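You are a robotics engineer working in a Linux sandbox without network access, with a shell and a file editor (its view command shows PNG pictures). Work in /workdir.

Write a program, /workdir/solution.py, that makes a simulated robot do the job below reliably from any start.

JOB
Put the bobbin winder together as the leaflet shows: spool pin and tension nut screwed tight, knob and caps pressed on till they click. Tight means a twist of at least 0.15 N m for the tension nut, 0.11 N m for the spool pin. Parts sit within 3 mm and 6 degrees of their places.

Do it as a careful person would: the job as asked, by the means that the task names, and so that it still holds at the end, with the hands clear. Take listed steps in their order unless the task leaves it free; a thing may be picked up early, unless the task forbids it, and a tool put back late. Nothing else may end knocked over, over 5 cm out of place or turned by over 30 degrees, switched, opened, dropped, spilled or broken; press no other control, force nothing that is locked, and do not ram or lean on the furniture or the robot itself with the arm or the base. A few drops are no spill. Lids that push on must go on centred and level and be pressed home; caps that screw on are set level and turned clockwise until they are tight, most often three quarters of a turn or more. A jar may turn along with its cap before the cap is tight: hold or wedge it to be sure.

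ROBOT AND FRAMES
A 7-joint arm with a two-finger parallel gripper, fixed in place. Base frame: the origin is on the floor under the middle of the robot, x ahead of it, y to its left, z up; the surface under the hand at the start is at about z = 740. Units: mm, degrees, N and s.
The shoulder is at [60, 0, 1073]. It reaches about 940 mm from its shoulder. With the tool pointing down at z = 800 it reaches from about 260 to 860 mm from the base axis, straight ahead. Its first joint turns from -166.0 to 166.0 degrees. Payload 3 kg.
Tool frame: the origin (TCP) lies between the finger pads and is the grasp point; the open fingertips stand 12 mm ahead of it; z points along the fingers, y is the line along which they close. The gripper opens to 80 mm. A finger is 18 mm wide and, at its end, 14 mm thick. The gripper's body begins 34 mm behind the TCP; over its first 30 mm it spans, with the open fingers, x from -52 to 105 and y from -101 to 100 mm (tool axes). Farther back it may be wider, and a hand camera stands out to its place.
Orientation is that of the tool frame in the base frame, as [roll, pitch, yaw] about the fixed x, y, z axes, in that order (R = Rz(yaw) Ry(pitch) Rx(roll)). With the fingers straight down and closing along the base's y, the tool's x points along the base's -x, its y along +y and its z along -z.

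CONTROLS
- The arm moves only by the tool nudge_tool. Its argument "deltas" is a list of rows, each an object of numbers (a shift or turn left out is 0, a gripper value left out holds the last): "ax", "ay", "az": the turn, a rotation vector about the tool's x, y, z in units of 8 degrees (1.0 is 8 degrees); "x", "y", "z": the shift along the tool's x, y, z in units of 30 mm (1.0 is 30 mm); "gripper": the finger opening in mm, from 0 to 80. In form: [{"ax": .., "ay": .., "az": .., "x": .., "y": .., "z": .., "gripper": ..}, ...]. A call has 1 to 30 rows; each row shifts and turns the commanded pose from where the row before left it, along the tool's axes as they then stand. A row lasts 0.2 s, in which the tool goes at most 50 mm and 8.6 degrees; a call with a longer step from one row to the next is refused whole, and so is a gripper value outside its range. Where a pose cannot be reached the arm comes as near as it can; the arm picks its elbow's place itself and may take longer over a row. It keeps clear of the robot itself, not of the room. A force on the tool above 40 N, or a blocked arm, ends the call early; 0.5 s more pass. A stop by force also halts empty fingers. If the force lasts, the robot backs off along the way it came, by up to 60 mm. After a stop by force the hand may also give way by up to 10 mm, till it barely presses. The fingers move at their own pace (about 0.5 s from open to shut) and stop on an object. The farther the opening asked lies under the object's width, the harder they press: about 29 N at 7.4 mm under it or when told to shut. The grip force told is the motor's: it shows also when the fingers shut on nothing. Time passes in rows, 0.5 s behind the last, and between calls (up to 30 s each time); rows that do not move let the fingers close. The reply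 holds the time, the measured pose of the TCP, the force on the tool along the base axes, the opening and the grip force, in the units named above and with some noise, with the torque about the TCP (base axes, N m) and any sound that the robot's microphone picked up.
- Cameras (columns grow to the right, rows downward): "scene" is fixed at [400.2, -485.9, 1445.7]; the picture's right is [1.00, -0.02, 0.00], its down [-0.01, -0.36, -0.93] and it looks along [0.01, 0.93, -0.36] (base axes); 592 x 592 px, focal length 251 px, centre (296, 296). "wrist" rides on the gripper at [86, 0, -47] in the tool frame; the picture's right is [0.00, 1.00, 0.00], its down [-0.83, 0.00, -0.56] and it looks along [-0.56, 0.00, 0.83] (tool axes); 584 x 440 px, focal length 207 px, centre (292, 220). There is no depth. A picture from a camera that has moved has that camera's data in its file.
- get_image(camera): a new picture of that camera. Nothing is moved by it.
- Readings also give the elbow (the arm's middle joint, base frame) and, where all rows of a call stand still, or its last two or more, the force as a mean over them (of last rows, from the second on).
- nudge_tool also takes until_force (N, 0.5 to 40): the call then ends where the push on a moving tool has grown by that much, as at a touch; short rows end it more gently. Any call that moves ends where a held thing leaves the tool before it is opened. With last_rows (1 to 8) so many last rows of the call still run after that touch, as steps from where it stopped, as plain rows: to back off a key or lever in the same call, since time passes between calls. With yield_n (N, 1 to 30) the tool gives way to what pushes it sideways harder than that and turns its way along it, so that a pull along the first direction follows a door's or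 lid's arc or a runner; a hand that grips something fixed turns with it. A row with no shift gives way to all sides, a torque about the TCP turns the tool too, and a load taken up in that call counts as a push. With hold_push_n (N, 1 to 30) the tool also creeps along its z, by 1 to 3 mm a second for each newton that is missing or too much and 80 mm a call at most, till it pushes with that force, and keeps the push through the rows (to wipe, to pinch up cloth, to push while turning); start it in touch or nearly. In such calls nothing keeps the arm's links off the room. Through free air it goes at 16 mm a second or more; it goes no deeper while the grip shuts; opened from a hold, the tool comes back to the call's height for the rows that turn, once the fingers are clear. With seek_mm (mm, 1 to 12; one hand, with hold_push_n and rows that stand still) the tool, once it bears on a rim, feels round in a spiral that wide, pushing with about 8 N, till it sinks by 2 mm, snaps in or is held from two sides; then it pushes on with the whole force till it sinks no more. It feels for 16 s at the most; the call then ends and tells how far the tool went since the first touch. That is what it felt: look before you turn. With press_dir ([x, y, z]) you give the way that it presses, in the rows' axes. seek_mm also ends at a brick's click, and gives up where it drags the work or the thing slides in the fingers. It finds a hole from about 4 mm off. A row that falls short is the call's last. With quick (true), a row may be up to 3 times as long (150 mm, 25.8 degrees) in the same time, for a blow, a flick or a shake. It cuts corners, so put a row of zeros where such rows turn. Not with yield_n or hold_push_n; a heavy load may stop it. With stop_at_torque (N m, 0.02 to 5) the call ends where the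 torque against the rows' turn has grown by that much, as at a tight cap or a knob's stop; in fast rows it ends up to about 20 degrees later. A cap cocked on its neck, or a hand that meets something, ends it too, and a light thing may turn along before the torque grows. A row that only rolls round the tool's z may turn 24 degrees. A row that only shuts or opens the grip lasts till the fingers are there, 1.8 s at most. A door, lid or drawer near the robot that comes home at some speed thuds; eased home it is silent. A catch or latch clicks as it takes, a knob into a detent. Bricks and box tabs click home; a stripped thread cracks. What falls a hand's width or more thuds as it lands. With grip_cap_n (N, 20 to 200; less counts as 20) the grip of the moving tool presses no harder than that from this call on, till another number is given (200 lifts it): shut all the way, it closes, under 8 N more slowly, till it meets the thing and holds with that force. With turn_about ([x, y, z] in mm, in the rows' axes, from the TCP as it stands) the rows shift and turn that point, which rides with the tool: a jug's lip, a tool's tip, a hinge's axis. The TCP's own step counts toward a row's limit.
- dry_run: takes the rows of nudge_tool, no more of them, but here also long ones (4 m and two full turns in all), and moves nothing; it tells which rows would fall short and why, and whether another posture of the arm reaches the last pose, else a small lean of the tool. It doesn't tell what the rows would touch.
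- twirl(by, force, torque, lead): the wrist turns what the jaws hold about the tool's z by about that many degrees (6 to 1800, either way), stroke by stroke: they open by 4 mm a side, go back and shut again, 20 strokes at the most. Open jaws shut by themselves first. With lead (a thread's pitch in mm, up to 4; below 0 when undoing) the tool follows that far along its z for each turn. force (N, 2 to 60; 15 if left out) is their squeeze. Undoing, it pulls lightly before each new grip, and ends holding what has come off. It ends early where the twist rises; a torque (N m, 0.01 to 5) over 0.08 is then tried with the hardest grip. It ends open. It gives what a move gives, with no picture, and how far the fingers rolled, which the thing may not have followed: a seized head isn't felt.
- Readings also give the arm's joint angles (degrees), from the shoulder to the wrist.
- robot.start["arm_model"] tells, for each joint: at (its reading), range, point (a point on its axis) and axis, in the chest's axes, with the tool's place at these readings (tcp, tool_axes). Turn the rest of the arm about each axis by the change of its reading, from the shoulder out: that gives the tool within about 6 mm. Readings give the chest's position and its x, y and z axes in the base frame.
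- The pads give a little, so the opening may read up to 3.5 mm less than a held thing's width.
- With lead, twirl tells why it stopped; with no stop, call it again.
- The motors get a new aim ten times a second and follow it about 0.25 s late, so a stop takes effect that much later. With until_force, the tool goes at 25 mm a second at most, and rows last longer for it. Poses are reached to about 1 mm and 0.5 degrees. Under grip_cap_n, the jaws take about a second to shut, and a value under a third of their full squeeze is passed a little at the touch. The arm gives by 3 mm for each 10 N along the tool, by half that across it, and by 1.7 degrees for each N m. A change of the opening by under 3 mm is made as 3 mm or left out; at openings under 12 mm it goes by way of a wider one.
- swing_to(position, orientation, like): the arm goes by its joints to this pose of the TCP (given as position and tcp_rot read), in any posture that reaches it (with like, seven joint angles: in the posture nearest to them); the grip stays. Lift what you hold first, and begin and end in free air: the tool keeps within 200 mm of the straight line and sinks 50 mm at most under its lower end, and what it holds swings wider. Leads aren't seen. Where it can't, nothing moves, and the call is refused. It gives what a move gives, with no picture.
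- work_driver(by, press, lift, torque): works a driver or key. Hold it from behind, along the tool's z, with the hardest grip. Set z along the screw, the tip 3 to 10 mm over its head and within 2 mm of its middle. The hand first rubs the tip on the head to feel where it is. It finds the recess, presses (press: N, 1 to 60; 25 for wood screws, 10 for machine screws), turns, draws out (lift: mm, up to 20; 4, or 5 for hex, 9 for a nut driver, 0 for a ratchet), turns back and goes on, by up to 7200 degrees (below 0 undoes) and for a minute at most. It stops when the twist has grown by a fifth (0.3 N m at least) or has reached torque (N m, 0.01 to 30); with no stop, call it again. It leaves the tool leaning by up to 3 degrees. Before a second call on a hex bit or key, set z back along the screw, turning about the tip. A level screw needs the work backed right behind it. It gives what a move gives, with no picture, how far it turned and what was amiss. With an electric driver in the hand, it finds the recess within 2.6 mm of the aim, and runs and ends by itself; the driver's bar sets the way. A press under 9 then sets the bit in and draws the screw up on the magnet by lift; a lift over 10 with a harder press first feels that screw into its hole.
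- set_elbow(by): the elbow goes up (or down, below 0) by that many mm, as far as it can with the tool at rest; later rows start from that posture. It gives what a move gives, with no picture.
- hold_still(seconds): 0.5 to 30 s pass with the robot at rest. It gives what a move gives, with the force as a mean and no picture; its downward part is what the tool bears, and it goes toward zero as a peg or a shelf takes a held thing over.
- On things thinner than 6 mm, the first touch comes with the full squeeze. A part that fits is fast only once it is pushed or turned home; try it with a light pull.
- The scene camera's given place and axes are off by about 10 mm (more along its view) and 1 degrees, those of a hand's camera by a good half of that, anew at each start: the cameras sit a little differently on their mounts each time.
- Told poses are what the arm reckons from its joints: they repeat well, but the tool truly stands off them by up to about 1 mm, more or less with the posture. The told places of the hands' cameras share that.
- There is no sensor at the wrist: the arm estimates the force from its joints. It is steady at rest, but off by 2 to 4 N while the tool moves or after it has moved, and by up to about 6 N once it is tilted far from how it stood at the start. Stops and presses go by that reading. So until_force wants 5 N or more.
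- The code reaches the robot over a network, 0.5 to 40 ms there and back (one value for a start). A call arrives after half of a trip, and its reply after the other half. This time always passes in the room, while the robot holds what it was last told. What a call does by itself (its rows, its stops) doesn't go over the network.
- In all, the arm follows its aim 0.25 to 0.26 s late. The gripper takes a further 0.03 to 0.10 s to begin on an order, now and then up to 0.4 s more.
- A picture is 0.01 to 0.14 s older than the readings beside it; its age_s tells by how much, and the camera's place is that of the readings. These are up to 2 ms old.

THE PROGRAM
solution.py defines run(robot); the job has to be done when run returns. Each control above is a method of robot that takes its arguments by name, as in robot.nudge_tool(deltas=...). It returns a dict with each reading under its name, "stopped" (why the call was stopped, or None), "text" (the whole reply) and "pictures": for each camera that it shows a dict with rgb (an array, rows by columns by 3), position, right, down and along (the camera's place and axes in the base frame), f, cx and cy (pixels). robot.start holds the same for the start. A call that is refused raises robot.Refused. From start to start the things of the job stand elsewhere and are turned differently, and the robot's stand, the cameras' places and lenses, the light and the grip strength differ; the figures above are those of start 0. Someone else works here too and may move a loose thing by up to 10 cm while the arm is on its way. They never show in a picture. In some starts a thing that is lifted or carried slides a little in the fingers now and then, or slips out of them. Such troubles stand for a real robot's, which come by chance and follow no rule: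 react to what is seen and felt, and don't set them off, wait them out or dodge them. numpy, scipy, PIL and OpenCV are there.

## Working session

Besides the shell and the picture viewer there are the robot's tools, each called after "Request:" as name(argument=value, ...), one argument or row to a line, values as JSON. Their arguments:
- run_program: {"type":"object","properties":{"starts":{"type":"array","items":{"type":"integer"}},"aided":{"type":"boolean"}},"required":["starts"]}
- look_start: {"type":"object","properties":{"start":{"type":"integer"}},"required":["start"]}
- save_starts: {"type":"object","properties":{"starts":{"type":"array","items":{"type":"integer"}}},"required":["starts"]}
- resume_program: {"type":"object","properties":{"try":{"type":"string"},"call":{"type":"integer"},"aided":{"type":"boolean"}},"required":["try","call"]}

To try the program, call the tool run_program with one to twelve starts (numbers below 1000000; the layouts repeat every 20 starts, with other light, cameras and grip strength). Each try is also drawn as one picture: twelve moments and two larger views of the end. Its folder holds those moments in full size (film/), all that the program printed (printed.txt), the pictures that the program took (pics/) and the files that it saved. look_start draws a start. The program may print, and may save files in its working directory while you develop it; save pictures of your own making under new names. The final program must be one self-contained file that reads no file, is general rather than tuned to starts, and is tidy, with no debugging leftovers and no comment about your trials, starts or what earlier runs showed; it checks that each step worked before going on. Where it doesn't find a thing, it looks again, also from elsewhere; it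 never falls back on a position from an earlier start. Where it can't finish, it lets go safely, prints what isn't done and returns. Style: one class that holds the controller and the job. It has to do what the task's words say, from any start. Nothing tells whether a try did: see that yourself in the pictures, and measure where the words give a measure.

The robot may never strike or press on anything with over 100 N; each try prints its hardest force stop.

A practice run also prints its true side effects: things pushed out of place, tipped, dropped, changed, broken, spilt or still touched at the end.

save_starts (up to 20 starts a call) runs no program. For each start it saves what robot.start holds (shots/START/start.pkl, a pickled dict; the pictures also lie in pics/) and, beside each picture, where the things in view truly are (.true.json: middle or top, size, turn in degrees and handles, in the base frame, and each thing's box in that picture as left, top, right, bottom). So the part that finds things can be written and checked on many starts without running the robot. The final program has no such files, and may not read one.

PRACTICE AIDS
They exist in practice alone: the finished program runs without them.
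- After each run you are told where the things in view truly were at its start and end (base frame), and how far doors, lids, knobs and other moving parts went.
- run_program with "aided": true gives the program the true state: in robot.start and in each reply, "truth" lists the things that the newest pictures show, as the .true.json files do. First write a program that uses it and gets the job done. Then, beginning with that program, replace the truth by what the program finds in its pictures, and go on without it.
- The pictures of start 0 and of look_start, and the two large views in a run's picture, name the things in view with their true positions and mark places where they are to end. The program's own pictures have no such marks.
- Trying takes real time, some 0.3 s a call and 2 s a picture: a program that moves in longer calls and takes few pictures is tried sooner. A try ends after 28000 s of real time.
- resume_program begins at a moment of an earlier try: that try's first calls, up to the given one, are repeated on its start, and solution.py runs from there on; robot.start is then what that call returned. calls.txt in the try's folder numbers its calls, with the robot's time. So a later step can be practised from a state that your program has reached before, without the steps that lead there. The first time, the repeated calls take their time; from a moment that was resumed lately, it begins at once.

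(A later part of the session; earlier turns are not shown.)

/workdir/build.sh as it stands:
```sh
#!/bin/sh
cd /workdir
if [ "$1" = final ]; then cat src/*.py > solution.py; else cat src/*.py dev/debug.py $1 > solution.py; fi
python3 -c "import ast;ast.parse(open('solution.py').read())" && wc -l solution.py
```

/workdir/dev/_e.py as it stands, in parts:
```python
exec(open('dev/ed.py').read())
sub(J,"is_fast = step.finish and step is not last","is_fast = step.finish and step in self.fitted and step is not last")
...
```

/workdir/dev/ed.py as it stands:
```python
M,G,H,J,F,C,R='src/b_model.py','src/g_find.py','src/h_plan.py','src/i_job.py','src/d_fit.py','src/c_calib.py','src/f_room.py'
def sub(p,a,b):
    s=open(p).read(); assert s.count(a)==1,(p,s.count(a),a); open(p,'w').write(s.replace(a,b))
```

```bash
cd /workdir; cat src/c_calib.py src/d_fit.py src/f_room.py; ./build.sh final; awk 'length>120{print FILENAME": "FNR": "length}' src/*.py; python3 - <<'E'
import ast,re,collections
s=open('/workdir/solution.py').read(); t=ast.parse(s)
names=[]
for n in t.body:
    if isinstance(n,(ast.FunctionDef,ast.ClassDef)): names.append(n.name)
    if isinstance(n,ast.ClassDef): names+=[m.name for m in n.body if isinstance(m,ast.FunctionDef)]
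    if isinstance(n,ast.Assign):
        for x in ast.walk(n.targets[0]):
            if isinstance(x,ast.Name): names.append(x.id)
used=collections.Counter([x.id for x in ast.walk(t) if isinstance(x,ast.Name) and isinstance(x.ctx,ast.Load)]+[x.attr for x in ast.walk(t) if isinstance(x,ast.Attribute)])
print([n for n in names if not used[n]])
for f in ast.walk(t):
    if isinstance(f,ast.FunctionDef):
        st={x.id for x in ast.walk(f) if isinstance(x,ast.Name) and isinstance(x.ctx,ast.Store)}|{a.arg for a in f.args.args}
        ld={x.id for x in ast.walk(f) if isinstance(x,ast.Name) and isinstance(x.ctx,ast.Load)}
        u=st-ld-{'_','self'}
        if u: print(f.name,u)
E
```

```text
# ---------------------------------------------------------------------------- cameras


def make_view(picture, frame, tool=None, width=80.0):
    """A picture with its camera's place in a frame. tool is the TCP's pose if the camera rides on the hand."""
    axes = frame.axes.T @ spun(spin_of(np.array([picture[k] for k in ("right", "down", "along")]).T))
    return SimpleNamespace(rgb=np.asarray(picture["rgb"], np.float32), f=picture["f"],
                           centre=vec(picture["cx"], picture["cy"]) - 0.5, tool=tool, width=width,
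                           eye=within(frame, picture["position"]), axes=axes, told_axes=axes)


def apply_mount(view, mount):
    """Places a wrist camera by its mount: its offset from the TCP and its turn, both in its told axes."""
    view.eye = view.tool.origin + view.told_axes @ mount[:3]
    view.axes = view.told_axes @ spun(mount[3:])


def blot(mask, view, points):
    """Clears a mask where a view shows the hull of the points."""
    pixels = project(view, points)
    if abs(pixels).max() < 5000:
        cv2.fillConvexPoly(mask, cv2.convexHull(np.round(pixels).astype(np.int32)), 0)


def clear_of_hand(view, margin):
    """Mask of the pixels that the hand does not cover."""
    mask = np.ones(view.rgb.shape[:2], np.uint8)
    for box in hand_boxes(view.width)[:FINGER_BOXES + 1]:
        blot(mask, view, place(view.tool, box[CORNERS, range(3)]))
    return cv2.erode(mask, np.ones((2 * margin + 1,) * 2), borderValue=0)


def match_plate(view, cell=5.0):
    """The best match of a teal plate on wood in a view in the robot's frame: a score (0 to 1) and the kit frame."""
    spots = grid(np.arange(-400, 950, cell), np.arange(-950, 950, cell), [BOARD_Z + PLATE - 4])[:, :, 0]
    log = np.log(cv2.GaussianBlur(view.rgb, (0, 0), 1) + 8)
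    log -= np.median((log - log[..., 1:2]).reshape(-1, 3), 0)
    red, green, blue = np.moveaxis(sample(log, project(view, spots)), -1, 0)
    teal, wood = ramp(green - red, 0.3, 0.5), ramp(red - blue, 0.05, 0.2)
    window = grid(*[np.arange(-36, 37) * cell] * 2)
    best = (-1.0, None)
    for yaw in np.arange(0, 180, 3.0):
        outside = (abs(window @ turn(UP, yaw)[:2, :2]) - PLATE_HALF).max(-1)
        plate, ring = np.float32(outside < -2), np.float32((outside > 4) & (outside < 32))
        score = cv2.filter2D(teal, -1, plate / plate.sum()) * cv2.filter2D(wood, -1, ring / ring.sum())
        at = np.unravel_index(score.argmax(), score.shape)
        if score[at] > best[0]:
            away = 0 if turn(UP, yaw)[:, 1] @ spots[at] > 0 else 180
            best = (score[at], pose((*spots[at][:2], BOARD_Z), turn(UP, yaw + away)))
    return best


def peak_offset(before, at, after):
    """Where the parabola through three neighbouring values peaks."""
    return np.clip(0.5 * (before - after) / np.minimum(before - 2 * at + after, -1e-9), -1, 1)


def track_leaflet(views, leaflet, reach, half=12):
    """Follows corners of the leaflet's print through the views. Rows: track, view, column, row, weight."""
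    sheet = grid(*[np.arange(*ends, dtype=float) for ends in np.transpose(LEAFLET_CORNERS)[::-1]])

    def on_sheet(along_up):
        return leaflet.origin + along_up[..., ::-1] @ leaflet.axes[:, :2].T

    flats, masks, scales = [], [], []
    for view in views:
        pixels = project(view, on_sheet(sheet))
        du, dv = np.gradient(pixels, axis=(0, 1))
        area = abs(du[..., 0] * dv[..., 1] - du[..., 1] * dv[..., 0])
        scale = area / np.sqrt((du ** 2 + dv ** 2).sum(-1) + 1e-9)
        flat = cv2.GaussianBlur(sample(np.log(view.rgb.mean(-1) + 10), pixels, cv2.INTER_CUBIC), (0, 0), 1.2)
        seen = sample(clear_of_hand(view, 4 + reach), pixels, cv2.INTER_NEAREST) & (scale > 0.35)
        flats.append(flat - cv2.GaussianBlur(flat, (0, 0), 5))
        masks.append(cv2.erode(seen, np.ones((2 * half + 1,) * 2), borderValue=0))
        scales.append(np.minimum(scale, 1.0))
    flats = [np.pad(flat, reach) for flat in flats]
    rows, track = [], 0
    sharpest = np.argmax([mask * scale for mask, scale in zip(masks, scales)], 0)
    for i, (flat, mask) in enumerate(zip(flats, masks)):
        corners = cv2.goodFeaturesToTrack(flat[reach:-reach, reach:-reach], 80, 0.1, 14,
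                                          mask=mask & (sharpest == i), blockSize=9)
        for x, y in [] if corners is None else corners[:, 0].astype(int):
            patch = flat[y + reach - half:y + reach + half + 1, x + reach - half:x + reach + half + 1]
            track += 1
            for j in [j for j, other in enumerate(masks) if other[y, x]]:
                window = flats[j][y - half:y + half + 2 * reach + 1, x - half:x + half + 2 * reach + 1]
                match = cv2.matchTemplate(window, patch, cv2.TM_CCOEFF_NORMED)
                r, c = np.unravel_index(match.argmax(), match.shape)
                if match[r, c] > 0.85 and 0 < r < 2 * reach and 0 < c < 2 * reach:
                    shift = vec(r + peak_offset(*match[r - 1:r + 2, c]), c + peak_offset(*match[r, c - 1:c + 2]))
                    pixel = project(views[j], on_sheet(sheet[y, x] + shift - reach))
                    rows.append((track, j, *pixel, scales[j][y, x]))
    return np.array(rows).reshape(-1, 5)


def calibrate_mount(views, mount):
    """The wrist camera's mount that makes all views agree on the leaflet, and how well they then do."""
    tcps, cameras = np.array([view.tool.origin for view in views]), np.array([view.told_axes for view in views])
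    guess = np.r_[mount, 0, 0, 0]

    def plane(x):
        return compose(LEAFLET, pose(UP * x[8], spun((x[6], x[7], 0))))

    def disagreement(x, rows):
        (track, i), weight, leaflet = rows[:, :2].T.astype(int), rows[:, 4], plane(x)
        eyes = within(leaflet, tcps + cameras @ x[:3])[i]
        rays = np.c_[(rows[:, 2:4] - views[0].centre) / views[0].f, np.ones(len(rows))]
        rays = np.einsum("nij,nj->ni", cameras[i], rays @ spun(x[3:6]).T) @ leaflet.axes
        hits = eyes[:, :2] - rays[:, :2] * eyes[:, 2:] / rays[:, 2:]
        means = np.transpose([np.bincount(track, h * weight ** 2) for h in hits.T])[track]
        errors = (hits - means / np.bincount(track, weight ** 2)[track, None]) * weight[:, None]
        return np.r_[errors.ravel(), (x - guess) * 0.02]

    x = guess
    for reach, scale in ((16, 1.0), (5, 0.4), (3, 0.3)):
        rows = track_leaflet(views, plane(x), reach)
        if len(rows) < 100:
            return mount, np.inf
        fit = least_squares(disagreement, x, loss="cauchy", f_scale=scale, args=(rows,))
        x = fit.x
        for view in views:
            apply_mount(view, x[:6])
    return x[:6], np.median(abs(fit.fun))


# ---------------------------------------------------------------------------- fitting outlines to pictures


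def lathe_outline(solid, eye, spacing):
    """Rims, creases and flanks of a solid of revolution seen from eye: points and directions along them."""
    profile, edge = solid.profile, np.diff(solid.profile, axis=0)
    length = np.hypot(*edge.T)
    normal = edge[:, ::-1] * (1, -1) / length[:, None]
    distance, bearing = np.hypot(*eye[:2]) + 1e-6, np.arctan2(eye[1], eye[0])
    rows = []
    for i in range(1, len(edge)):
        r, h = profile[i]
        angles = np.linspace(-np.pi, np.pi, max(int(2 * np.pi * r / spacing), 8), endpoint=False)
        below, above = [n[0] * (distance * np.cos(angles) - r) + n[1] * (eye[2] - h) > 0 for n in normal[i - 1:i + 1]]
        convex = edge[i - 1, 0] * edge[i, 1] > edge[i - 1, 1] * edge[i, 0]
        sharp = normal[i - 1] @ normal[i] < 0.6
        rows += [(r, h, a, 0, 1, 0) for a in angles[(below != above) & convex | below & above & sharp]]
    for start, along, size, n in zip(profile, edge, length, normal):
        cosine = (start[0] - n[1] * (eye[2] - start[1]) / n[0]) / distance if n[0] > 1e-3 else 2
        count = max(int(size / spacing), 1) if abs(cosine) < 1 else 0
        rows += [(*(start + along * (j + 0.5) / count), side * np.arccos(cosine), along[0], 0, along[1])
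                 for j in range(count) for side in (-1, 1)]
    r, h, angles, outward, around, upward = np.array(rows).T
    radial = np.c_[np.cos(angles + bearing), np.sin(angles + bearing), 0 * r]
    points = radial * r[:, None] + UP * h[:, None]
    tangents = radial * outward[:, None] + np.cross(UP, radial) * around[:, None] + UP * upward[:, None]
    return points, tangents


def inside(solid, points, margin=0.0):
    """Whether points lie within a solid of revolution, its bore included."""
    rising = np.flatnonzero(np.diff(solid.profile[:, 1]) > 0)
    r, h = solid.profile[np.c_[rising, rising + 1].ravel()].T
    return np.hypot(points[..., 0], points[..., 1]) < np.interp(points[..., 2], h, r, left=-9, right=-9) + margin


def unhidden(points, tangents, eye, solids):
    """The points of an outline that none of the solids hides from eye."""
    sights = points[:, None] + unit(eye - points)[:, None] * np.geomspace(0.6, 90, 32)[:, None]
    seen = ~np.any([inside(solid, sights - solid.at, -0.15).any(1) for solid in solids], 0)
    return points[seen], tangents[seen]


def outline_of(solids, hiding=(), plate=False):
    """A function that gives what is seen of upright solids, and of the plate if asked, from behind the hiding ones."""
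    def outline(eye, spacing):
        pieces = [plate_outline(eye, spacing)] if plate else []
        for solid in solids:
            points, tangents = lathe_outline(solid, eye - solid.at, spacing)
            pieces.append((points + solid.at, tangents))
        return unhidden(*map(np.concatenate, zip(*pieces)), eye, (*solids, *hiding))
    return outline


def plate_outline(eye, spacing):
    """The plate's rounded top edge wherever its side faces away from eye."""
    half = PLATE_HALF - PLATE_CORNER
    cores, outs = [], []
    for quarter in range(4):
        spin = turn(UP, 90 * quarter)
        reach, span = half[quarter % 2], half[1 - quarter % 2]
        cores += [spin @ (reach, y, 0) for y in np.arange(-span, span, 3 * spacing)]
        outs += [spin[:, 0]] * (len(cores) - len(outs))
        outs += [spin @ turn(UP, a)[:, 0] for a in np.arange(0, 90, 12 * spacing)]
        cores += [spin @ (reach, span, 0)] * (len(outs) - len(cores))
    outs = np.array(outs)
    cores = np.array(cores) + outs * (PLATE_CORNER - PLATE_FILLET) + UP * (PLATE - PLATE_FILLET)
    along = np.cross(UP, outs)
    far = ((eye - cores) * outs).sum(1) < 0
    rim = cores + PLATE_FILLET * unit(np.cross(along, eye - cores))
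    return rim[far], along[far]


def seen_outline(outline, at, view, spacing):
    """The part of an outline that a view shows: points, pixels, and the normals in space and in the picture."""
    points, tangents = outline(within(at, view.eye), spacing)
    points = place(at, points)
    normals = unit(np.cross(points - view.eye, tangents @ at.axes.T))
    pixels = project(view, points)
    seen = sample(view.clear, pixels, cv2.INTER_NEAREST) > 0
    return points[seen], pixels[seen], normals[seen], unit(normals[seen] @ view.axes[:, :2])


def nearest_edges(view, pixels, normals, reach):
    """How far along each normal the picture has an edge, and how distinct it is (0 to 1)."""
    offsets = np.arange(-reach - 0.75, reach + 0.76, 0.25)
    line = pixels[:, None] + normals[:, None] * offsets[:, None]
    along = normals[:, None, ::-1] * (1, -1)
    colours = sum(sample(view.rgb, line + k * along, cv2.INTER_CUBIC) for k in (-1, 0, 1)) / 3
    contrast = np.linalg.norm(colours[:, 4:] - colours[:, :-4], axis=-1)
    before, at, after = contrast[:, :-2], contrast[:, 1:-1], contrast[:, 2:]
    offsets = offsets[3:-3]
    peaks = np.where((at >= before) & (at > after), at, 0)
    best = np.arange(len(pixels)), (np.sqrt(peaks) * np.exp(-(offsets / reach) ** 2)).argmax(1)
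    distinct = ramp(peaks[best] * np.maximum(100 / (colours.mean((1, 2)) + 20), 1), 5, 22)
    return offsets[best[1]] + 0.25 * peak_offset(before[best], at[best], after[best]), distinct


def fit_outline(outline, guess, views, pivot, slack, reaches, spacing=1.0, frame=np.eye(3)):
    """Moves a pose till its outline lies on the pictures' edges. Returns it and the share that does so.

    slack holds the expected shifts (mm) and turns (degrees) of the guess, about the pivot, along the axes of frame."""
    both = np.kron(np.eye(2), frame)
    stiffness = both @ np.diag(4 / np.square(slack)) @ both.T
    state, at, support = np.zeros(6), guess, 0.0
    for reach in reaches:
        rows = [np.empty((0, 8))]
        for view in views:
            points, pixels, normals, flat = seen_outline(outline, at, view, spacing)
            scale = view.f / ((points - view.eye) @ view.axes[:, 2]) / np.linalg.norm(normals @ view.axes[:, :2], axis=1)
            slopes = np.c_[normals, np.radians(np.cross(points - place(at, pivot), normals))] * scale[:, None]
            rows.append(np.c_[(slopes, *nearest_edges(view, pixels, flat, reach))])
        slopes, offsets, distinct = np.split(np.concatenate(rows), [6, 7], 1)
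        offsets, distinct, change = offsets.ravel(), distinct.ravel(), np.zeros(6)
        for width in (reach, reach / 2, reach / 3, reach / 3):
            weighted = slopes.T * distinct / (1 + ((offsets - slopes @ change) / width) ** 2) ** 2
            change = np.linalg.solve(weighted @ slopes + stiffness, weighted @ offsets - stiffness @ state)
        state += change
        axes = spun(state[3:]) @ guess.axes
        at = pose(place(guess, pivot) + state[:3] - axes @ pivot, axes)
        support = (distinct * (abs(offsets - slopes @ change) < 0.6)).sum() / max(len(offsets), 30)
    return at, support


def fit_plate(solids, guess, views, enough=0.5, reach=7):
    """The plate's pose near a guess, with the solids on it, and its support. Turned guesses follow, and others
    shifted by up to reach, until one fits well enough."""
    outline, best = outline_of(solids, plate=True), (guess, 0.0)
    shifts = sorted(grid(*[np.arange(-reach, reach + 1, 7)] * 2, [0]).reshape(-1, 3), key=np.linalg.norm)
    for shift, spin in product(shifts, (0, 3, -3)):
        at, _ = fit_outline(outline, compose(guess, pose(shift, turn(UP, spin))), views, UP * PLATE,
                            (8, 8, 0.5, 0.001, 0.001, 5), (10, 6, 6, 4, 3), 2.5)
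        fit = fit_outline(outline, at, views, UP * PLATE, (3, 3, 1, 0.001, 0.001, 2), (3, 2, 1.5, 1.25, 1.25), 1.2)
        best = max(best, fit, key=lambda fit: fit[1])
        if best[1] > enough:
            break
    return best


# ---------------------------------------------------------------------------- room for the hand

ROOM_ENOUGH = 25.0


def box_gaps(points, boxes):
    """How far each point (columns) lies outside each box (rows), along the axis where that is most."""
    low, high, points = boxes[:, 0, :, None], boxes[:, 1, :, None], np.ascontiguousarray(points.T)
    return np.maximum(low - points, points - high).max(1)


def box_edges(box, spacing):
    lines = [np.linspace(low, high, int((high - low) / spacing) + 2) for low, high in np.transpose(box)]
    edges = [grid(*[line if k == along else line[[0, -1]] for k, line in enumerate(lines)]) for along in range(3)]
    return np.concatenate([edge.reshape(-1, 3) for edge in edges])


def skin(solid, spacing=3.0):
    """Points over the surface of a solid of revolution and what is fixed to it."""
    rings = np.concatenate([np.linspace(a, b, int(np.linalg.norm(b - a) / (2 * spacing)) + 1, endpoint=False)
                            for a, b in zip(solid.profile, solid.profile[1:])])
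    points = [(r * np.cos(a), r * np.sin(a), h) for r, h in rings
              for a in np.linspace(0, 2 * np.pi, int(2 * np.pi * r / spacing) + 1, endpoint=False)]
    return np.concatenate([points + solid.at] + [skin(extra, spacing) for extra in solid.extras])


SKINS = {name: skin(part) for name, part in PARTS.items()}
POST_SKINS = np.concatenate([skin(post) for post in POSTS])
FIXED_EDGES = np.concatenate([box_edges(box, 4) for box in FLAT_THINGS[1:]]
                             + [place(LEAFLET, box_edges(box, 8)) for box in SLOPING_THINGS]
                             + [skin(peg) for peg in PEGS])
FIXED_EDGES = FIXED_EDGES[((FIXED_EDGES > (-520, -240, -1)) & (FIXED_EDGES < (520, 360, 400))).all(1)]


def hand_room(tool, boxes, things):
    """Free room (mm) at a tool pose: of the fingers from what is fixed, of the fingers from the points
    of things, and of the other boxes from both."""
    corners = place(tool, boxes[:, CORNERS, range(3)].reshape(-1, 3))
    fixed = np.minimum(box_gaps(corners, FLAT_THINGS).min(0), box_gaps(within(LEAFLET, corners), SLOPING_THINGS).min(0))
    bounds = np.array([[boxes[:, 0].min(0), boxes[:, 1].max(0)]])
    rooms = []
    for points in (FIXED_EDGES, things):
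        points = within(tool, points)
        rooms.append(box_gaps(points[box_gaps(points, bounds)[0] < ROOM_ENOUGH], boxes).min(1, initial=ROOM_ENOUGH))
    fixed, loose = np.minimum(fixed.reshape(-1, 8).min(1), rooms[0]), rooms[1]
    return vec(fixed[:FINGER_BOXES].min(), loose[:FINGER_BOXES].min(), np.minimum(fixed, loose)[FINGER_BOXES:].min())
1780 solution.py
src/d_fit.py: 112: 121
['__init__', 'run']
```

```bash
cd /workdir; python3 - <<'E'
exec(open('dev/ed.py').read())
sub(F,'''            scale = view.f / ((points - view.eye) @ view.axes[:, 2]) / np.linalg.norm(normals @ view.axes[:, :2], axis=1)
''','''            depths = (points - view.eye) @ view.axes[:, 2]
            scale = view.f / depths / np.linalg.norm(normals @ view.axes[:, :2], axis=1)
''')
E
rm -rf old/src_030; cp -r src old/src_030; ./build.sh; df -h /workdir | tail -1
```

```text
1868 solution.py
/dev/vda        252G   12G   70G  14% /
```

Request:
run_program(
  starts=[212,213,214,215,216,217,218,219,221,224,228,231],
)

```text
start 212: the program ran to its end; ended at 1363 s after 733 calls; force stops 0; side effects: none; picture: runs/030_start212/film.png
truly, at the start (base frame, mm): drive wheel middle [509.0, 304.0, 761.0], turned -45.0 degrees; winder spindle middle [299.0, 268.0, 768.0], turned 171.0 degrees; steel bobbin middle [387.0, 161.0, 753.0], turned 78.0 degrees; tension disc middle [361.0, 481.0, 760.0], turned -45.0 degrees; tension disc middle [400.0, 442.0, 760.0], turned -45.0 degrees; tension spring middle [198.0, 458.0, 755.0], turned -18.0 degrees; spool felt middle [442.0, 398.0, 760.0], turned -45.0 degrees; orange spool middle [193.0, 323.0, 766.0], turned -52.0 degrees; hub cap middle [333.0, 187.0, 747.0], turned 96.0 degrees; crank knob middle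 [428.0, 265.0, 764.0], turned 135.0 degrees; tension nut middle [234.0, 513.0, 755.0], turned -98.0 degrees; spool pin middle [166.0, 435.0, 756.0], turned 3.0 degrees; spool cap middle [231.0, 593.0, 755.0], turned -25.0 degrees; thread wax middle [55.0, 668.0, 750.0], turned 135.0 degrees; yellow bobbin middle [11.0, 623.0, 745.0], turned 135.0 degrees; green spool middle [100.0, 712.0, 762.0], turned 135.0 degrees
truly, at the end (base frame, mm): drive wheel middle [358.0, 336.0, 785.0], turned -46.0 degrees; winder spindle middle [318.0, 376.0, 792.0], turned -148.0 degrees; steel bobbin middle [318.0, 376.0, 803.0], turned 134.0 degrees; tension disc middle [270.0, 388.0, 794.0], turned 48.0 degrees; tension disc middle [270.0, 389.0, 797.0], turned 12.0 degrees; spool felt middle [273.0, 449.0, 787.0], turned 25.0 degrees; orange spool middle [273.0, 449.0, 812.0], turned -12.0 degrees; hub cap middle [358.0, 336.0, 804.0], turned 134.0 degrees; crank knob middle [382.0, 311.0, 801.0], turned 162.0 degrees; tension nut middle [270.0, 388.0, 821.0], turned -155.0 degrees; spool cap middle [273.0, 449.0, 842.0], turned 21.0 degrees; winder base middle [316.0, 378.0, 789.0], turned -45.0 degrees; work board middle [404.0, 466.0, 749.0], turned -45.0 degrees; winder leaflet middle [491.0, 554.0, 881.0], turned -45.0 degrees; yellow bobbin middle [11.0, 623.0, 745.0], turned 135.0 degrees; green bobbin middle [-34.0, 578.0, 745.0], turned 135.0 degrees
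The bobbin winder is assembled.

start 213: the program ran to its end; ended at 1611 s after 910 calls; force stops 0; side effects: none; picture: runs/030_start213/film.png
truly, at the start (base frame, mm): drive wheel middle [509.0, 304.0, 761.0], turned -45.0 degrees; winder spindle middle [353.0, 218.0, 768.0], turned 132.0 degrees; steel bobbin middle [279.0, 238.0, 745.0], turned -142.0 degrees; tension disc middle [361.0, 481.0, 760.0], turned -45.0 degrees; tension disc middle [400.0, 442.0, 760.0], turned -45.0 degrees; spool felt middle [442.0, 398.0, 760.0], turned -45.0 degrees; orange spool middle [127.0, 452.0, 770.0], turned -1.0 degrees; hub cap middle [494.0, 185.0, 747.0], turned -52.0 degrees; crank knob middle [313.0, 266.0, 757.0], turned 6.0 degrees; tension nut middle [190.0, 480.0, 755.0], turned -1.0 degrees; spool pin middle [294.0, 526.0, 756.0], turned 53.0 degrees; spool cap middle [255.0, 281.0, 753.0], turned -9.0 degrees; folded green t-shirt middle [640.0, 103.0, 771.0], turned -44.0 degrees; folded grey t-shirt middle [644.0, 113.0, 750.0], turned -46.0 degrees
truly, at the end (base frame, mm): drive wheel middle [357.0, 336.0, 785.0], turned -44.0 degrees; winder spindle middle [316.0, 376.0, 792.0], turned 2.0 degrees; steel bobbin middle [316.0, 377.0, 803.0], turned -48.0 degrees; tension disc middle [268.0, 388.0, 794.0], turned 48.0 degrees; tension disc middle [268.0, 389.0, 797.0], turned 48.0 degrees; tension spring middle [268.0, 388.0, 806.0], turned -119.0 degrees; spool felt middle [271.0, 449.0, 787.0], turned 27.0 degrees; orange spool middle [271.0, 448.0, 812.0], turned -9.0 degrees; hub cap middle [357.0, 336.0, 804.0], turned -82.0 degrees; crank knob middle [381.0, 313.0, 801.0], turned -51.0 degrees; tension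 nut middle [268.0, 389.0, 821.0], turned -64.0 degrees; spool cap middle [271.0, 449.0, 842.0], turned 96.0 degrees; winder base middle [314.0, 378.0, 789.0], turned -44.0 degrees; work board middle [404.0, 467.0, 749.0], turned -45.0 degrees; winder leaflet middle [491.0, 555.0, 881.0], turned -45.0 degrees; yellow bobbin middle [11.0, 623.0, 745.0], turned 135.0 degrees
spool pin: the spool pin has not come tight
The bobbin winder is assembled.

start 214: the program ran to its end; ended at 592 s after 456 calls; force stops 0; side effects: none; picture: runs/030_start214/film.png
truly, at the start (base frame, mm): drive wheel middle [509.0, 304.0, 761.0], turned -45.0 degrees; winder spindle middle [382.0, 219.0, 768.0], turned -45.0 degrees; steel bobbin middle [410.0, 118.0, 745.0], turned 81.0 degrees; tension disc middle [361.0, 481.0, 760.0], turned -45.0 degrees; tension disc middle [400.0, 442.0, 760.0], turned -45.0 degrees; tension spring middle [215.0, 358.0, 755.0], turned -132.0 degrees; spool felt middle [442.0, 398.0, 760.0], turned -45.0 degrees; orange spool middle [214.0, 585.0, 770.0], turned -165.0 degrees; hub cap middle [231.0, 302.0, 751.0], turned -80.0 degrees; crank knob middle [428.0, 265.0, 764.0], turned 135.0 degrees; tension nut middle [310.0, 509.0, 755.0], turned -127.0 degrees; spool pin middle [258.0, 517.0, 756.0], turned -39.0 degrees; spool cap middle [185.0, 541.0, 755.0], turned 32.0 degrees; winder base middle [315.0, 378.0, 789.0], turned -45.0 degrees; work board middle [403.0, 467.0, 749.0], turned -45.0 degrees; winder leaflet middle [491.0, 554.0, 881.0], turned -45.0 degrees
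truly, at the end (base frame, mm): drive wheel middle [357.0, 336.0, 785.0], turned -46.0 degrees; winder spindle middle [317.0, 377.0, 792.0], turned -6.0 degrees; steel bobbin middle [317.0, 376.0, 803.0], turned -70.0 degrees; tension disc middle [361.0, 481.0, 760.0], turned -45.0 degrees; tension disc middle [400.0, 442.0, 760.0], turned -45.0 degrees; tension spring middle [215.0, 358.0, 755.0], turned -132.0 degrees; spool felt middle [442.0, 398.0, 760.0], turned -45.0 degrees; orange spool middle [214.0, 586.0, 770.0], turned -165.0 degrees; hub cap middle [357.0, 336.0, 804.0], turned -87.0 degrees; crank knob middle [381.0, 312.0, 801.0], turned 167.0 degrees; tension nut middle [310.0, 509.0, 755.0], turned -127.0 degrees; spool pin middle [259.0, 518.0, 756.0], turned 13.0 degrees; spool cap middle [185.0, 541.0, 755.0], turned 32.0 degrees; winder base middle [315.0, 378.0, 789.0], turned -45.0 degrees; work board middle [403.0, 467.0, 749.0], turned -45.0 degrees; winder leaflet middle [491.0, 554.0, 881.0], turned -45.0 degrees
tension disc: there is no room for the hand
tension disc: the arm fell short of its aim (out of reach)
tension disc: the arm fell short of its aim (out of reach)
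tension disc: the arm fell short of its aim (out of reach)
tension disc: the arm fell short of its aim (out of reach)
tension disc: the arm fell short of its aim (out of reach)
tension disc: the arm fell short of its aim (out of reach)
tension disc: the arm fell short of its aim (out of reach)
Stopped: no way was found to fit the tension disc. Not done: tension disc, tension disc, tension spring, tension nut, spool pin, spool felt, spool, spool cap.

start 215: the program ran to its end; ended at 1554 s after 871 calls; force stops 0; side effects: none; picture: runs/030_start215/film.png
truly, at the start (base frame, mm): drive wheel middle [615.0, 339.0, 761.0], turned -45.0 degrees; winder spindle middle [488.0, 255.0, 768.0], turned -45.0 degrees; steel bobbin middle [467.0, 194.0, 745.0], turned 94.0 degrees; tension disc middle [467.0, 516.0, 760.0], turned -45.0 degrees; tension disc middle [506.0, 477.0, 760.0], turned -45.0 degrees; tension spring middle [425.0, 525.0, 755.0], turned -118.0 degrees; spool felt middle [548.0, 434.0, 760.0], turned -45.0 degrees; orange spool middle [395.0, 303.0, 770.0], turned 103.0 degrees; hub cap middle [526.0, 147.0, 747.0], turned -5.0 degrees; crank knob middle [534.0, 301.0, 764.0], turned 135.0 degrees; tension nut middle [295.0, 517.0, 755.0], turned 56.0 degrees; spool pin middle [385.0, 619.0, 756.0], turned 173.0 degrees; spool cap middle [283.0, 648.0, 747.0], turned -28.0 degrees; folded green t-shirt middle [746.0, 138.0, 771.0], turned -44.0 degrees
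truly, at the end (base frame, mm): drive wheel middle [463.0, 371.0, 785.0], turned -44.0 degrees; winder spindle middle [422.0, 411.0, 792.0], turned 155.0 degrees; steel bobbin middle [422.0, 411.0, 803.0], turned -159.0 degrees; tension disc middle [374.0, 423.0, 794.0], turned 39.0 degrees; tension disc middle [374.0, 423.0, 797.0], turned 50.0 degrees; spool felt middle [376.0, 482.0, 787.0], turned 17.0 degrees; orange spool middle [377.0, 482.0, 812.0], turned 138.0 degrees; hub cap middle [463.0, 370.0, 804.0], turned 136.0 degrees; crank knob middle [487.0, 347.0, 801.0], turned 141.0 degrees; tension nut middle [374.0, 422.0, 821.0], turned -36.0 degrees; spool cap middle [377.0, 482.0, 842.0], turned -77.0 degrees; winder base middle [420.0, 412.0, 789.0], turned -44.0 degrees; work board middle [509.0, 502.0, 749.0], turned -45.0 degrees; winder leaflet middle [597.0, 589.0, 881.0], turned -45.0 degrees; yellow bobbin middle [117.0, 658.0, 745.0], turned 135.0 degrees
hub cap: the hub cap has slipped in the fingers
winder spindle: the crank does not point along the plate
The bobbin winder is assembled.

start 216: the program ran to its end; ended at 1406 s after 755 calls; force stops 0; side effects: none; picture: runs/030_start216/film.png
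truly, at the start (base frame, mm): drive wheel middle [525.0, -145.0, 761.0], turned -90.0 degrees; winder spindle middle [355.0, 64.0, 768.0], turned -141.0 degrees; steel bobbin middle [340.0, -154.0, 753.0], turned -112.0 degrees; tension disc middle [545.0, 85.0, 760.0], turned -90.0 degrees; tension disc middle [545.0, 30.0, 760.0], turned -90.0 degrees; tension spring middle [566.0, 138.0, 755.0], turned 134.0 degrees; spool felt middle [544.0, -31.0, 760.0], turned -90.0 degrees; orange spool middle [526.0, 309.0, 762.0], turned 106.0 degrees; hub cap middle [328.0, -90.0, 752.0], turned 25.0 degrees; crank knob middle [440.0, -115.0, 764.0], turned 90.0 degrees; tension nut middle [351.0, 3.0, 755.0], turned -171.0 degrees; spool pin middle [468.0, 181.0, 756.0], turned -31.0 degrees; spool cap middle [416.0, 275.0, 755.0], turned 154.0 degrees; yellow bobbin middle [398.0, 433.0, 745.0], turned 90.0 degrees; green bobbin middle [335.0, 433.0, 745.0], turned 90.0 degrees; yellow spool middle [461.0, 495.0, 762.0], turned 90.0 degrees
truly, at the end (base frame, mm): drive wheel middle [440.0, -14.0, 785.0], turned -87.0 degrees; winder spindle middle [439.0, 43.0, 792.0], turned -36.0 degrees; steel bobbin middle [439.0, 43.0, 803.0], turned -59.0 degrees; tension disc middle [413.0, 85.0, 797.0], turned 6.0 degrees; spool felt middle [457.0, 126.0, 787.0], turned -16.0 degrees; orange spool middle [457.0, 127.0, 812.0], turned 65.0 degrees; hub cap middle [440.0, -14.0, 804.0], turned 4.0 degrees; crank knob middle [442.0, -48.0, 801.0], turned 128.0 degrees; tension nut middle [413.0, 85.0, 821.0], turned -130.0 degrees; spool cap middle [457.0, 126.0, 842.0], turned 141.0 degrees; winder base middle [438.0, 46.0, 789.0], turned -89.0 degrees; work board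 middle [566.0, 45.0, 749.0], turned -90.0 degrees; winder leaflet middle [689.0, 45.0, 881.0], turned -90.0 degrees; yellow bobbin middle [398.0, 433.0, 745.0], turned 90.0 degrees
The bobbin winder is assembled.

start 217: the program ran to its end; ended at 1494 s after 818 calls; force stops 0; side effects: none; picture: runs/030_start217/film.png
truly, at the start (base frame, mm): drive wheel middle [615.0, 269.0, 761.0], turned -45.0 degrees; winder spindle middle [465.0, 181.0, 768.0], turned 149.0 degrees; steel bobbin middle [480.0, 122.0, 750.0], turned 152.0 degrees; tension disc middle [467.0, 445.0, 760.0], turned -45.0 degrees; tension disc middle [506.0, 407.0, 760.0], turned -45.0 degrees; tension spring middle [422.0, 518.0, 755.0], turned 4.0 degrees; spool felt middle [548.0, 363.0, 760.0], turned -45.0 degrees; orange spool middle [156.0, 450.0, 762.0], turned -84.0 degrees; hub cap middle [321.0, 282.0, 751.0], turned 118.0 degrees; crank knob middle [435.0, 211.0, 757.0], turned -50.0 degrees; tension nut middle [272.0, 369.0, 755.0], turned -37.0 degrees; spool pin middle [353.0, 500.0, 756.0], turned 85.0 degrees; spool cap middle [295.0, 517.0, 755.0], turned 115.0 degrees; folded green t-shirt middle [746.0, 67.0, 771.0], turned -44.0 degrees; folded grey t-shirt middle [750.0, 77.0, 750.0], turned -46.0 degrees; winder base middle [421.0, 343.0, 789.0], turned -45.0 degrees
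truly, at the end (base frame, mm): drive wheel middle [464.0, 299.0, 785.0], turned -44.0 degrees; winder spindle middle [423.0, 339.0, 792.0], turned 59.0 degrees; steel bobbin middle [423.0, 339.0, 803.0], turned -89.0 degrees; tension disc middle [375.0, 349.0, 797.0], turned 38.0 degrees; spool felt middle [376.0, 409.0, 787.0], turned 16.0 degrees; orange spool middle [376.0, 409.0, 812.0], turned -96.0 degrees; hub cap middle [464.0, 299.0, 804.0], turned -180.0 degrees; crank knob middle [489.0, 276.0, 801.0], turned -55.0 degrees; tension nut middle [374.0, 349.0, 821.0], turned 4.0 degrees; spool cap middle [376.0, 410.0, 842.0], turned 119.0 degrees; winder base middle [420.0, 340.0, 789.0], turned -43.0 degrees; work board middle [511.0, 432.0, 749.0], turned -45.0 degrees; winder leaflet middle [598.0, 519.0, 881.0], turned -45.0 degrees; yellow bobbin middle [117.0, 588.0, 745.0], turned 135.0 degrees; green bobbin middle [72.0, 543.0, 745.0], turned 135.0 degrees
The bobbin winder is assembled.

start 218: the program ran to its end; ended at 1447 s after 783 calls; force stops 0; side effects: none; picture: runs/030_start218/film.png
truly, at the start (base frame, mm): drive wheel middle [580.0, 375.0, 761.0], turned -45.0 degrees; winder spindle middle [453.0, 290.0, 768.0], turned -45.0 degrees; steel bobbin middle [324.0, 337.0, 745.0], turned 64.0 degrees; tension disc middle [431.0, 552.0, 760.0], turned -45.0 degrees; tension disc middle [470.0, 513.0, 760.0], turned -45.0 degrees; spool felt middle [513.0, 469.0, 760.0], turned -45.0 degrees; orange spool middle [156.0, 469.0, 755.0], turned 130.0 degrees; hub cap middle [395.0, 277.0, 751.0], turned -149.0 degrees; crank knob middle [318.0, 400.0, 757.0], turned -99.0 degrees; tension nut middle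 [276.0, 566.0, 755.0], turned 135.0 degrees; spool pin middle [325.0, 622.0, 786.0], turned 135.0 degrees; spool cap middle [252.0, 670.0, 753.0], turned -31.0 degrees; winder base middle [385.0, 449.0, 789.0], turned -45.0 degrees; folded green t-shirt middle [710.0, 173.0, 771.0], turned -44.0 degrees; folded grey t-shirt middle [715.0, 183.0, 750.0], turned -46.0 degrees
truly, at the end (base frame, mm): drive wheel middle [426.0, 408.0, 785.0], turned -45.0 degrees; winder spindle middle [384.0, 448.0, 792.0], turned 10.0 degrees; steel bobbin middle [384.0, 448.0, 803.0], turned 134.0 degrees; tension disc middle [336.0, 459.0, 797.0], turned 49.0 degrees; tension spring middle [336.0, 459.0, 806.0], turned -61.0 degrees; spool felt middle [338.0, 518.0, 787.0], turned 28.0 degrees; orange spool middle [339.0, 518.0, 812.0], turned -87.0 degrees; hub cap middle [426.0, 408.0, 804.0], turned -80.0 degrees; crank knob middle [450.0, 384.0, 801.0], turned 4.0 degrees; tension nut middle [337.0, 459.0, 821.0], turned 140.0 degrees; spool cap middle [338.0, 519.0, 842.0], turned -62.0 degrees; winder base middle [383.0, 449.0, 789.0], turned -43.0 degrees; work board middle [474.0, 538.0, 749.0], turned -45.0 degrees; winder leaflet middle [561.0, 625.0, 881.0], turned -45.0 degrees; yellow bobbin middle [81.0, 694.0, 745.0], turned 135.0 degrees
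bobbin: the bobbin is not where it was
The bobbin winder is assembled.

start 219: the program ran to its end; ended at 1455 s after 815 calls; force stops 0; side effects: none; picture: runs/030_start219/film.png
truly, at the start (base frame, mm): drive wheel middle [686.0, 339.0, 761.0], turned -45.0 degrees; winder spindle middle [551.0, 231.0, 768.0], turned -44.0 degrees; steel bobbin middle [599.0, 151.0, 745.0], turned 80.0 degrees; tension disc middle [537.0, 516.0, 760.0], turned -45.0 degrees; tension disc middle [576.0, 477.0, 760.0], turned -45.0 degrees; tension spring middle [490.0, 525.0, 755.0], turned -63.0 degrees; spool felt middle [619.0, 434.0, 760.0], turned -45.0 degrees; orange spool middle [436.0, 295.0, 762.0], turned 165.0 degrees; hub cap middle [636.0, 255.0, 755.0], turned 135.0 degrees; crank knob middle [605.0, 301.0, 764.0], turned 135.0 degrees; tension nut middle [455.0, 613.0, 755.0], turned 115.0 degrees; spool pin middle [340.0, 488.0, 756.0], turned 36.0 degrees; spool cap middle [393.0, 649.0, 755.0], turned 161.0 degrees; winder base middle [491.0, 414.0, 789.0], turned -45.0 degrees
truly, at the end (base frame, mm): drive wheel middle [532.0, 372.0, 785.0], turned -44.0 degrees; winder spindle middle [491.0, 412.0, 792.0], turned 54.0 degrees; steel bobbin middle [491.0, 412.0, 803.0], turned -100.0 degrees; tension disc middle [443.0, 425.0, 797.0], turned 38.0 degrees; tension disc middle [444.0, 424.0, 794.0], turned 25.0 degrees; spool felt middle [446.0, 485.0, 787.0], turned 16.0 degrees; orange spool middle [446.0, 485.0, 812.0], turned -174.0 degrees; hub cap middle [532.0, 372.0, 804.0], turned -108.0 degrees; crank knob middle [557.0, 349.0, 801.0], turned 163.0 degrees; tension nut middle [443.0, 424.0, 821.0], turned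 144.0 degrees; spool cap middle [446.0, 484.0, 842.0], turned -91.0 degrees; winder base middle [489.0, 414.0, 789.0], turned -44.0 degrees; work board middle [580.0, 502.0, 749.0], turned -45.0 degrees; winder leaflet middle [667.0, 590.0, 881.0], turned -45.0 degrees; yellow bobbin middle [187.0, 658.0, 745.0], turned 135.0 degrees; green bobbin middle [143.0, 614.0, 745.0], turned 135.0 degrees
tension spring: the tension spring has slipped in the fingers
The bobbin winder is assembled.

start 221: the program ran to its end; ended at 1644 s after 933 calls; force stops 0; side effects: none; picture: runs/030_start221/film.png
truly, at the start (base frame, mm): drive wheel middle [474.0, 339.0, 761.0], turned -45.0 degrees; winder spindle middle [346.0, 255.0, 768.0], turned -45.0 degrees; steel bobbin middle [330.0, 208.0, 752.0], turned -54.0 degrees; tension disc middle [325.0, 516.0, 760.0], turned -45.0 degrees; tension disc middle [364.0, 477.0, 760.0], turned -45.0 degrees; spool felt middle [407.0, 434.0, 760.0], turned -45.0 degrees; orange spool middle [170.0, 719.0, 755.0], turned 26.0 degrees; hub cap middle [369.0, 147.0, 747.0], turned 75.0 degrees; crank knob middle [300.0, 274.0, 757.0], turned 14.0 degrees; tension nut middle [113.0, 470.0, 755.0], turned 180.0 degrees; spool pin middle [252.0, 589.0, 756.0], turned -102.0 degrees; spool cap middle [192.0, 329.0, 747.0], turned 164.0 degrees; folded green t-shirt middle [604.0, 138.0, 771.0], turned -44.0 degrees; folded grey t-shirt middle [609.0, 148.0, 750.0], turned -46.0 degrees
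truly, at the end (base frame, mm): drive wheel middle [323.0, 372.0, 785.0], turned -45.0 degrees; winder spindle middle [282.0, 413.0, 792.0], turned -22.0 degrees; steel bobbin middle [282.0, 413.0, 803.0], turned 24.0 degrees; tension disc middle [234.0, 424.0, 797.0], turned 50.0 degrees; tension spring middle [234.0, 425.0, 806.0], turned 140.0 degrees; spool felt middle [237.0, 485.0, 787.0], turned 39.0 degrees; orange spool middle [237.0, 484.0, 812.0], turned -157.0 degrees; hub cap middle [323.0, 373.0, 804.0], turned 131.0 degrees; crank knob middle [347.0, 348.0, 801.0], turned -8.0 degrees; tension nut middle [234.0, 425.0, 821.0], turned 151.0 degrees; spool cap middle [237.0, 485.0, 842.0], turned -143.0 degrees; winder base middle [280.0, 415.0, 789.0], turned -44.0 degrees; work board middle [370.0, 503.0, 749.0], turned -45.0 degrees; winder leaflet middle [457.0, 591.0, 881.0], turned -45.0 degrees; yellow bobbin middle [-25.0, 658.0, 745.0], turned 135.0 degrees; green bobbin middle [-69.0, 614.0, 745.0], turned 135.0 degrees
bobbin: the bobbin is not where it was
tension disc: the tension disc has slipped in the fingers
The bobbin winder is assembled.

start 224: the program ran to its end; ended at 1390 s after 731 calls; force stops 0; side effects: none; picture: runs/030_start224/film.png
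truly, at the start (base frame, mm): drive wheel middle [509.0, 304.0, 761.0], turned -45.0 degrees; winder spindle middle [382.0, 219.0, 768.0], turned -45.0 degrees; steel bobbin middle [408.0, 138.0, 753.0], turned 134.0 degrees; tension disc middle [361.0, 481.0, 760.0], turned -45.0 degrees; tension disc middle [400.0, 442.0, 760.0], turned -45.0 degrees; tension spring middle [332.0, 541.0, 755.0], turned 34.0 degrees; spool felt middle [442.0, 398.0, 760.0], turned -45.0 degrees; orange spool middle [44.0, 475.0, 762.0], turned -28.0 degrees; hub cap middle [296.0, 266.0, 755.0], turned 62.0 degrees; crank knob middle [428.0, 265.0, 764.0], turned 135.0 degrees; tension nut middle [214.0, 512.0, 755.0], turned 108.0 degrees; spool pin middle [284.0, 570.0, 756.0], turned -92.0 degrees; spool cap middle [252.0, 308.0, 755.0], turned 124.0 degrees; winder leaflet middle [491.0, 554.0, 881.0], turned -45.0 degrees; winder base middle [315.0, 378.0, 789.0], turned -45.0 degrees; work board middle [403.0, 467.0, 749.0], turned -45.0 degrees
truly, at the end (base frame, mm): drive wheel middle [354.0, 341.0, 785.0], turned -44.0 degrees; winder spindle middle [311.0, 380.0, 792.0], turned 23.0 degrees; steel bobbin middle [312.0, 380.0, 803.0], turned -28.0 degrees; tension disc middle [263.0, 391.0, 797.0], turned 47.0 degrees; tension disc middle [263.0, 391.0, 794.0], turned 58.0 degrees; tension spring middle [263.0, 392.0, 806.0], turned 81.0 degrees; spool felt middle [264.0, 451.0, 787.0], turned -5.0 degrees; orange spool middle [264.0, 450.0, 812.0], turned -54.0 degrees; hub cap middle [354.0, 341.0, 804.0], turned 135.0 degrees; crank knob middle [378.0, 317.0, 801.0], turned 150.0 degrees; tension nut middle [263.0, 391.0, 821.0], turned 122.0 degrees; spool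 cap middle [264.0, 451.0, 842.0], turned -172.0 degrees; winder base middle [310.0, 382.0, 789.0], turned -43.0 degrees; work board middle [401.0, 473.0, 749.0], turned -45.0 degrees; winder leaflet middle [495.0, 563.0, 881.0], turned -47.0 degrees; yellow bobbin middle [11.0, 623.0, 745.0], turned 135.0 degrees
The bobbin winder is assembled.

start 228: the program ran to its end; ended at 1383 s after 748 calls; force stops 0; side effects: none; picture: runs/030_start228/film.png
truly, at the start (base frame, mm): drive wheel middle [509.0, 445.0, 761.0], turned -45.0 degrees; winder spindle middle [369.0, 345.0, 768.0], turned -79.0 degrees; steel bobbin middle [296.0, 396.0, 753.0], turned -52.0 degrees; tension disc middle [361.0, 622.0, 760.0], turned -45.0 degrees; tension disc middle [400.0, 583.0, 760.0], turned -45.0 degrees; spool felt middle [442.0, 540.0, 760.0], turned -45.0 degrees; orange spool middle [241.0, 750.0, 770.0], turned -129.0 degrees; hub cap middle [260.0, 436.0, 755.0], turned 80.0 degrees; crank knob middle [428.0, 407.0, 764.0], turned 135.0 degrees; tension nut middle [221.0, 651.0, 755.0], turned 11.0 degrees; spool pin middle [159.0, 566.0, 756.0], turned 96.0 degrees; spool cap middle [149.0, 709.0, 752.0], turned -155.0 degrees; folded green t-shirt middle [640.0, 244.0, 771.0], turned -44.0 degrees; folded grey t-shirt middle [644.0, 254.0, 750.0], turned -46.0 degrees; winder base middle [315.0, 520.0, 789.0], turned -45.0 degrees
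truly, at the end (base frame, mm): drive wheel middle [357.0, 478.0, 785.0], turned -45.0 degrees; winder spindle middle [317.0, 519.0, 792.0], turned -31.0 degrees; steel bobbin middle [317.0, 518.0, 803.0], turned 21.0 degrees; tension disc middle [269.0, 531.0, 794.0], turned 59.0 degrees; tension disc middle [269.0, 531.0, 797.0], turned 15.0 degrees; tension spring middle [269.0, 531.0, 806.0], turned -28.0 degrees; spool felt middle [272.0, 591.0, 787.0], turned 24.0 degrees; orange spool middle [272.0, 591.0, 812.0], turned -61.0 degrees; hub cap middle [357.0, 478.0, 804.0], turned 127.0 degrees; crank knob middle [381.0, 454.0, 801.0], turned 161.0 degrees; tension nut middle [269.0, 531.0, 821.0], turned 23.0 degrees; spool cap middle [272.0, 591.0, 842.0], turned -180.0 degrees; winder base middle [315.0, 520.0, 789.0], turned -45.0 degrees; work board middle [403.0, 608.0, 749.0], turned -45.0 degrees; winder leaflet middle [491.0, 696.0, 881.0], turned -45.0 degrees; yellow bobbin middle [11.0, 764.0, 745.0], turned 135.0 degrees
The bobbin winder is assembled.

start 231: the program ran to its end; ended at 1477 s after 771 calls; force stops 0; side effects: none; picture: runs/030_start231/film.png
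truly, at the start (base frame, mm): drive wheel middle [544.0, 410.0, 761.0], turned -45.0 degrees; winder spindle middle [417.0, 325.0, 768.0], turned -45.0 degrees; steel bobbin middle [454.0, 284.0, 753.0], turned -45.0 degrees; tension disc middle [396.0, 587.0, 760.0], turned -45.0 degrees; tension disc middle [435.0, 548.0, 760.0], turned -45.0 degrees; spool felt middle [477.0, 504.0, 760.0], turned -45.0 degrees; orange spool middle [288.0, 706.0, 770.0], turned -162.0 degrees; hub cap middle [568.0, 329.0, 747.0], turned 145.0 degrees; crank knob middle [365.0, 613.0, 757.0], turned 145.0 degrees; tension nut middle [269.0, 598.0, 755.0], turned -47.0 degrees; spool pin middle [195.0, 559.0, 756.0], turned 140.0 degrees; spool cap middle [307.0, 371.0, 753.0], turned -119.0 degrees; folded green t-shirt middle [675.0, 209.0, 771.0], turned -44.0 degrees; folded grey t-shirt middle [679.0, 219.0, 750.0], turned -46.0 degrees; winder base middle [350.0, 484.0, 789.0], turned -45.0 degrees; work board middle [438.0, 573.0, 749.0], turned -45.0 degrees
truly, at the end (base frame, mm): drive wheel middle [393.0, 442.0, 785.0], turned -45.0 degrees; winder spindle middle [351.0, 482.0, 792.0], turned 16.0 degrees; steel bobbin middle [352.0, 482.0, 803.0], turned 133.0 degrees; tension disc middle [304.0, 494.0, 797.0], turned 48.0 degrees; tension spring middle [304.0, 493.0, 806.0], turned 135.0 degrees; spool felt middle [306.0, 553.0, 787.0], turned 28.0 degrees; orange spool middle [306.0, 553.0, 812.0], turned -82.0 degrees; hub cap middle [393.0, 442.0, 804.0], turned 118.0 degrees; crank knob middle [417.0, 418.0, 801.0], turned -55.0 degrees; tension nut middle [304.0, 494.0, 821.0], turned -114.0 degrees; spool cap middle [306.0, 554.0, 842.0], turned -40.0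 degrees; winder base middle [350.0, 484.0, 789.0], turned -44.0 degrees; work board middle [439.0, 573.0, 749.0], turned -45.0 degrees; winder leaflet middle [527.0, 661.0, 881.0], turned -45.0 degrees; yellow bobbin middle [46.0, 729.0, 745.0], turned 135.0 degrees; green bobbin middle [1.0, 684.0, 745.0], turned 135.0 degrees
The bobbin winder is assembled.
```

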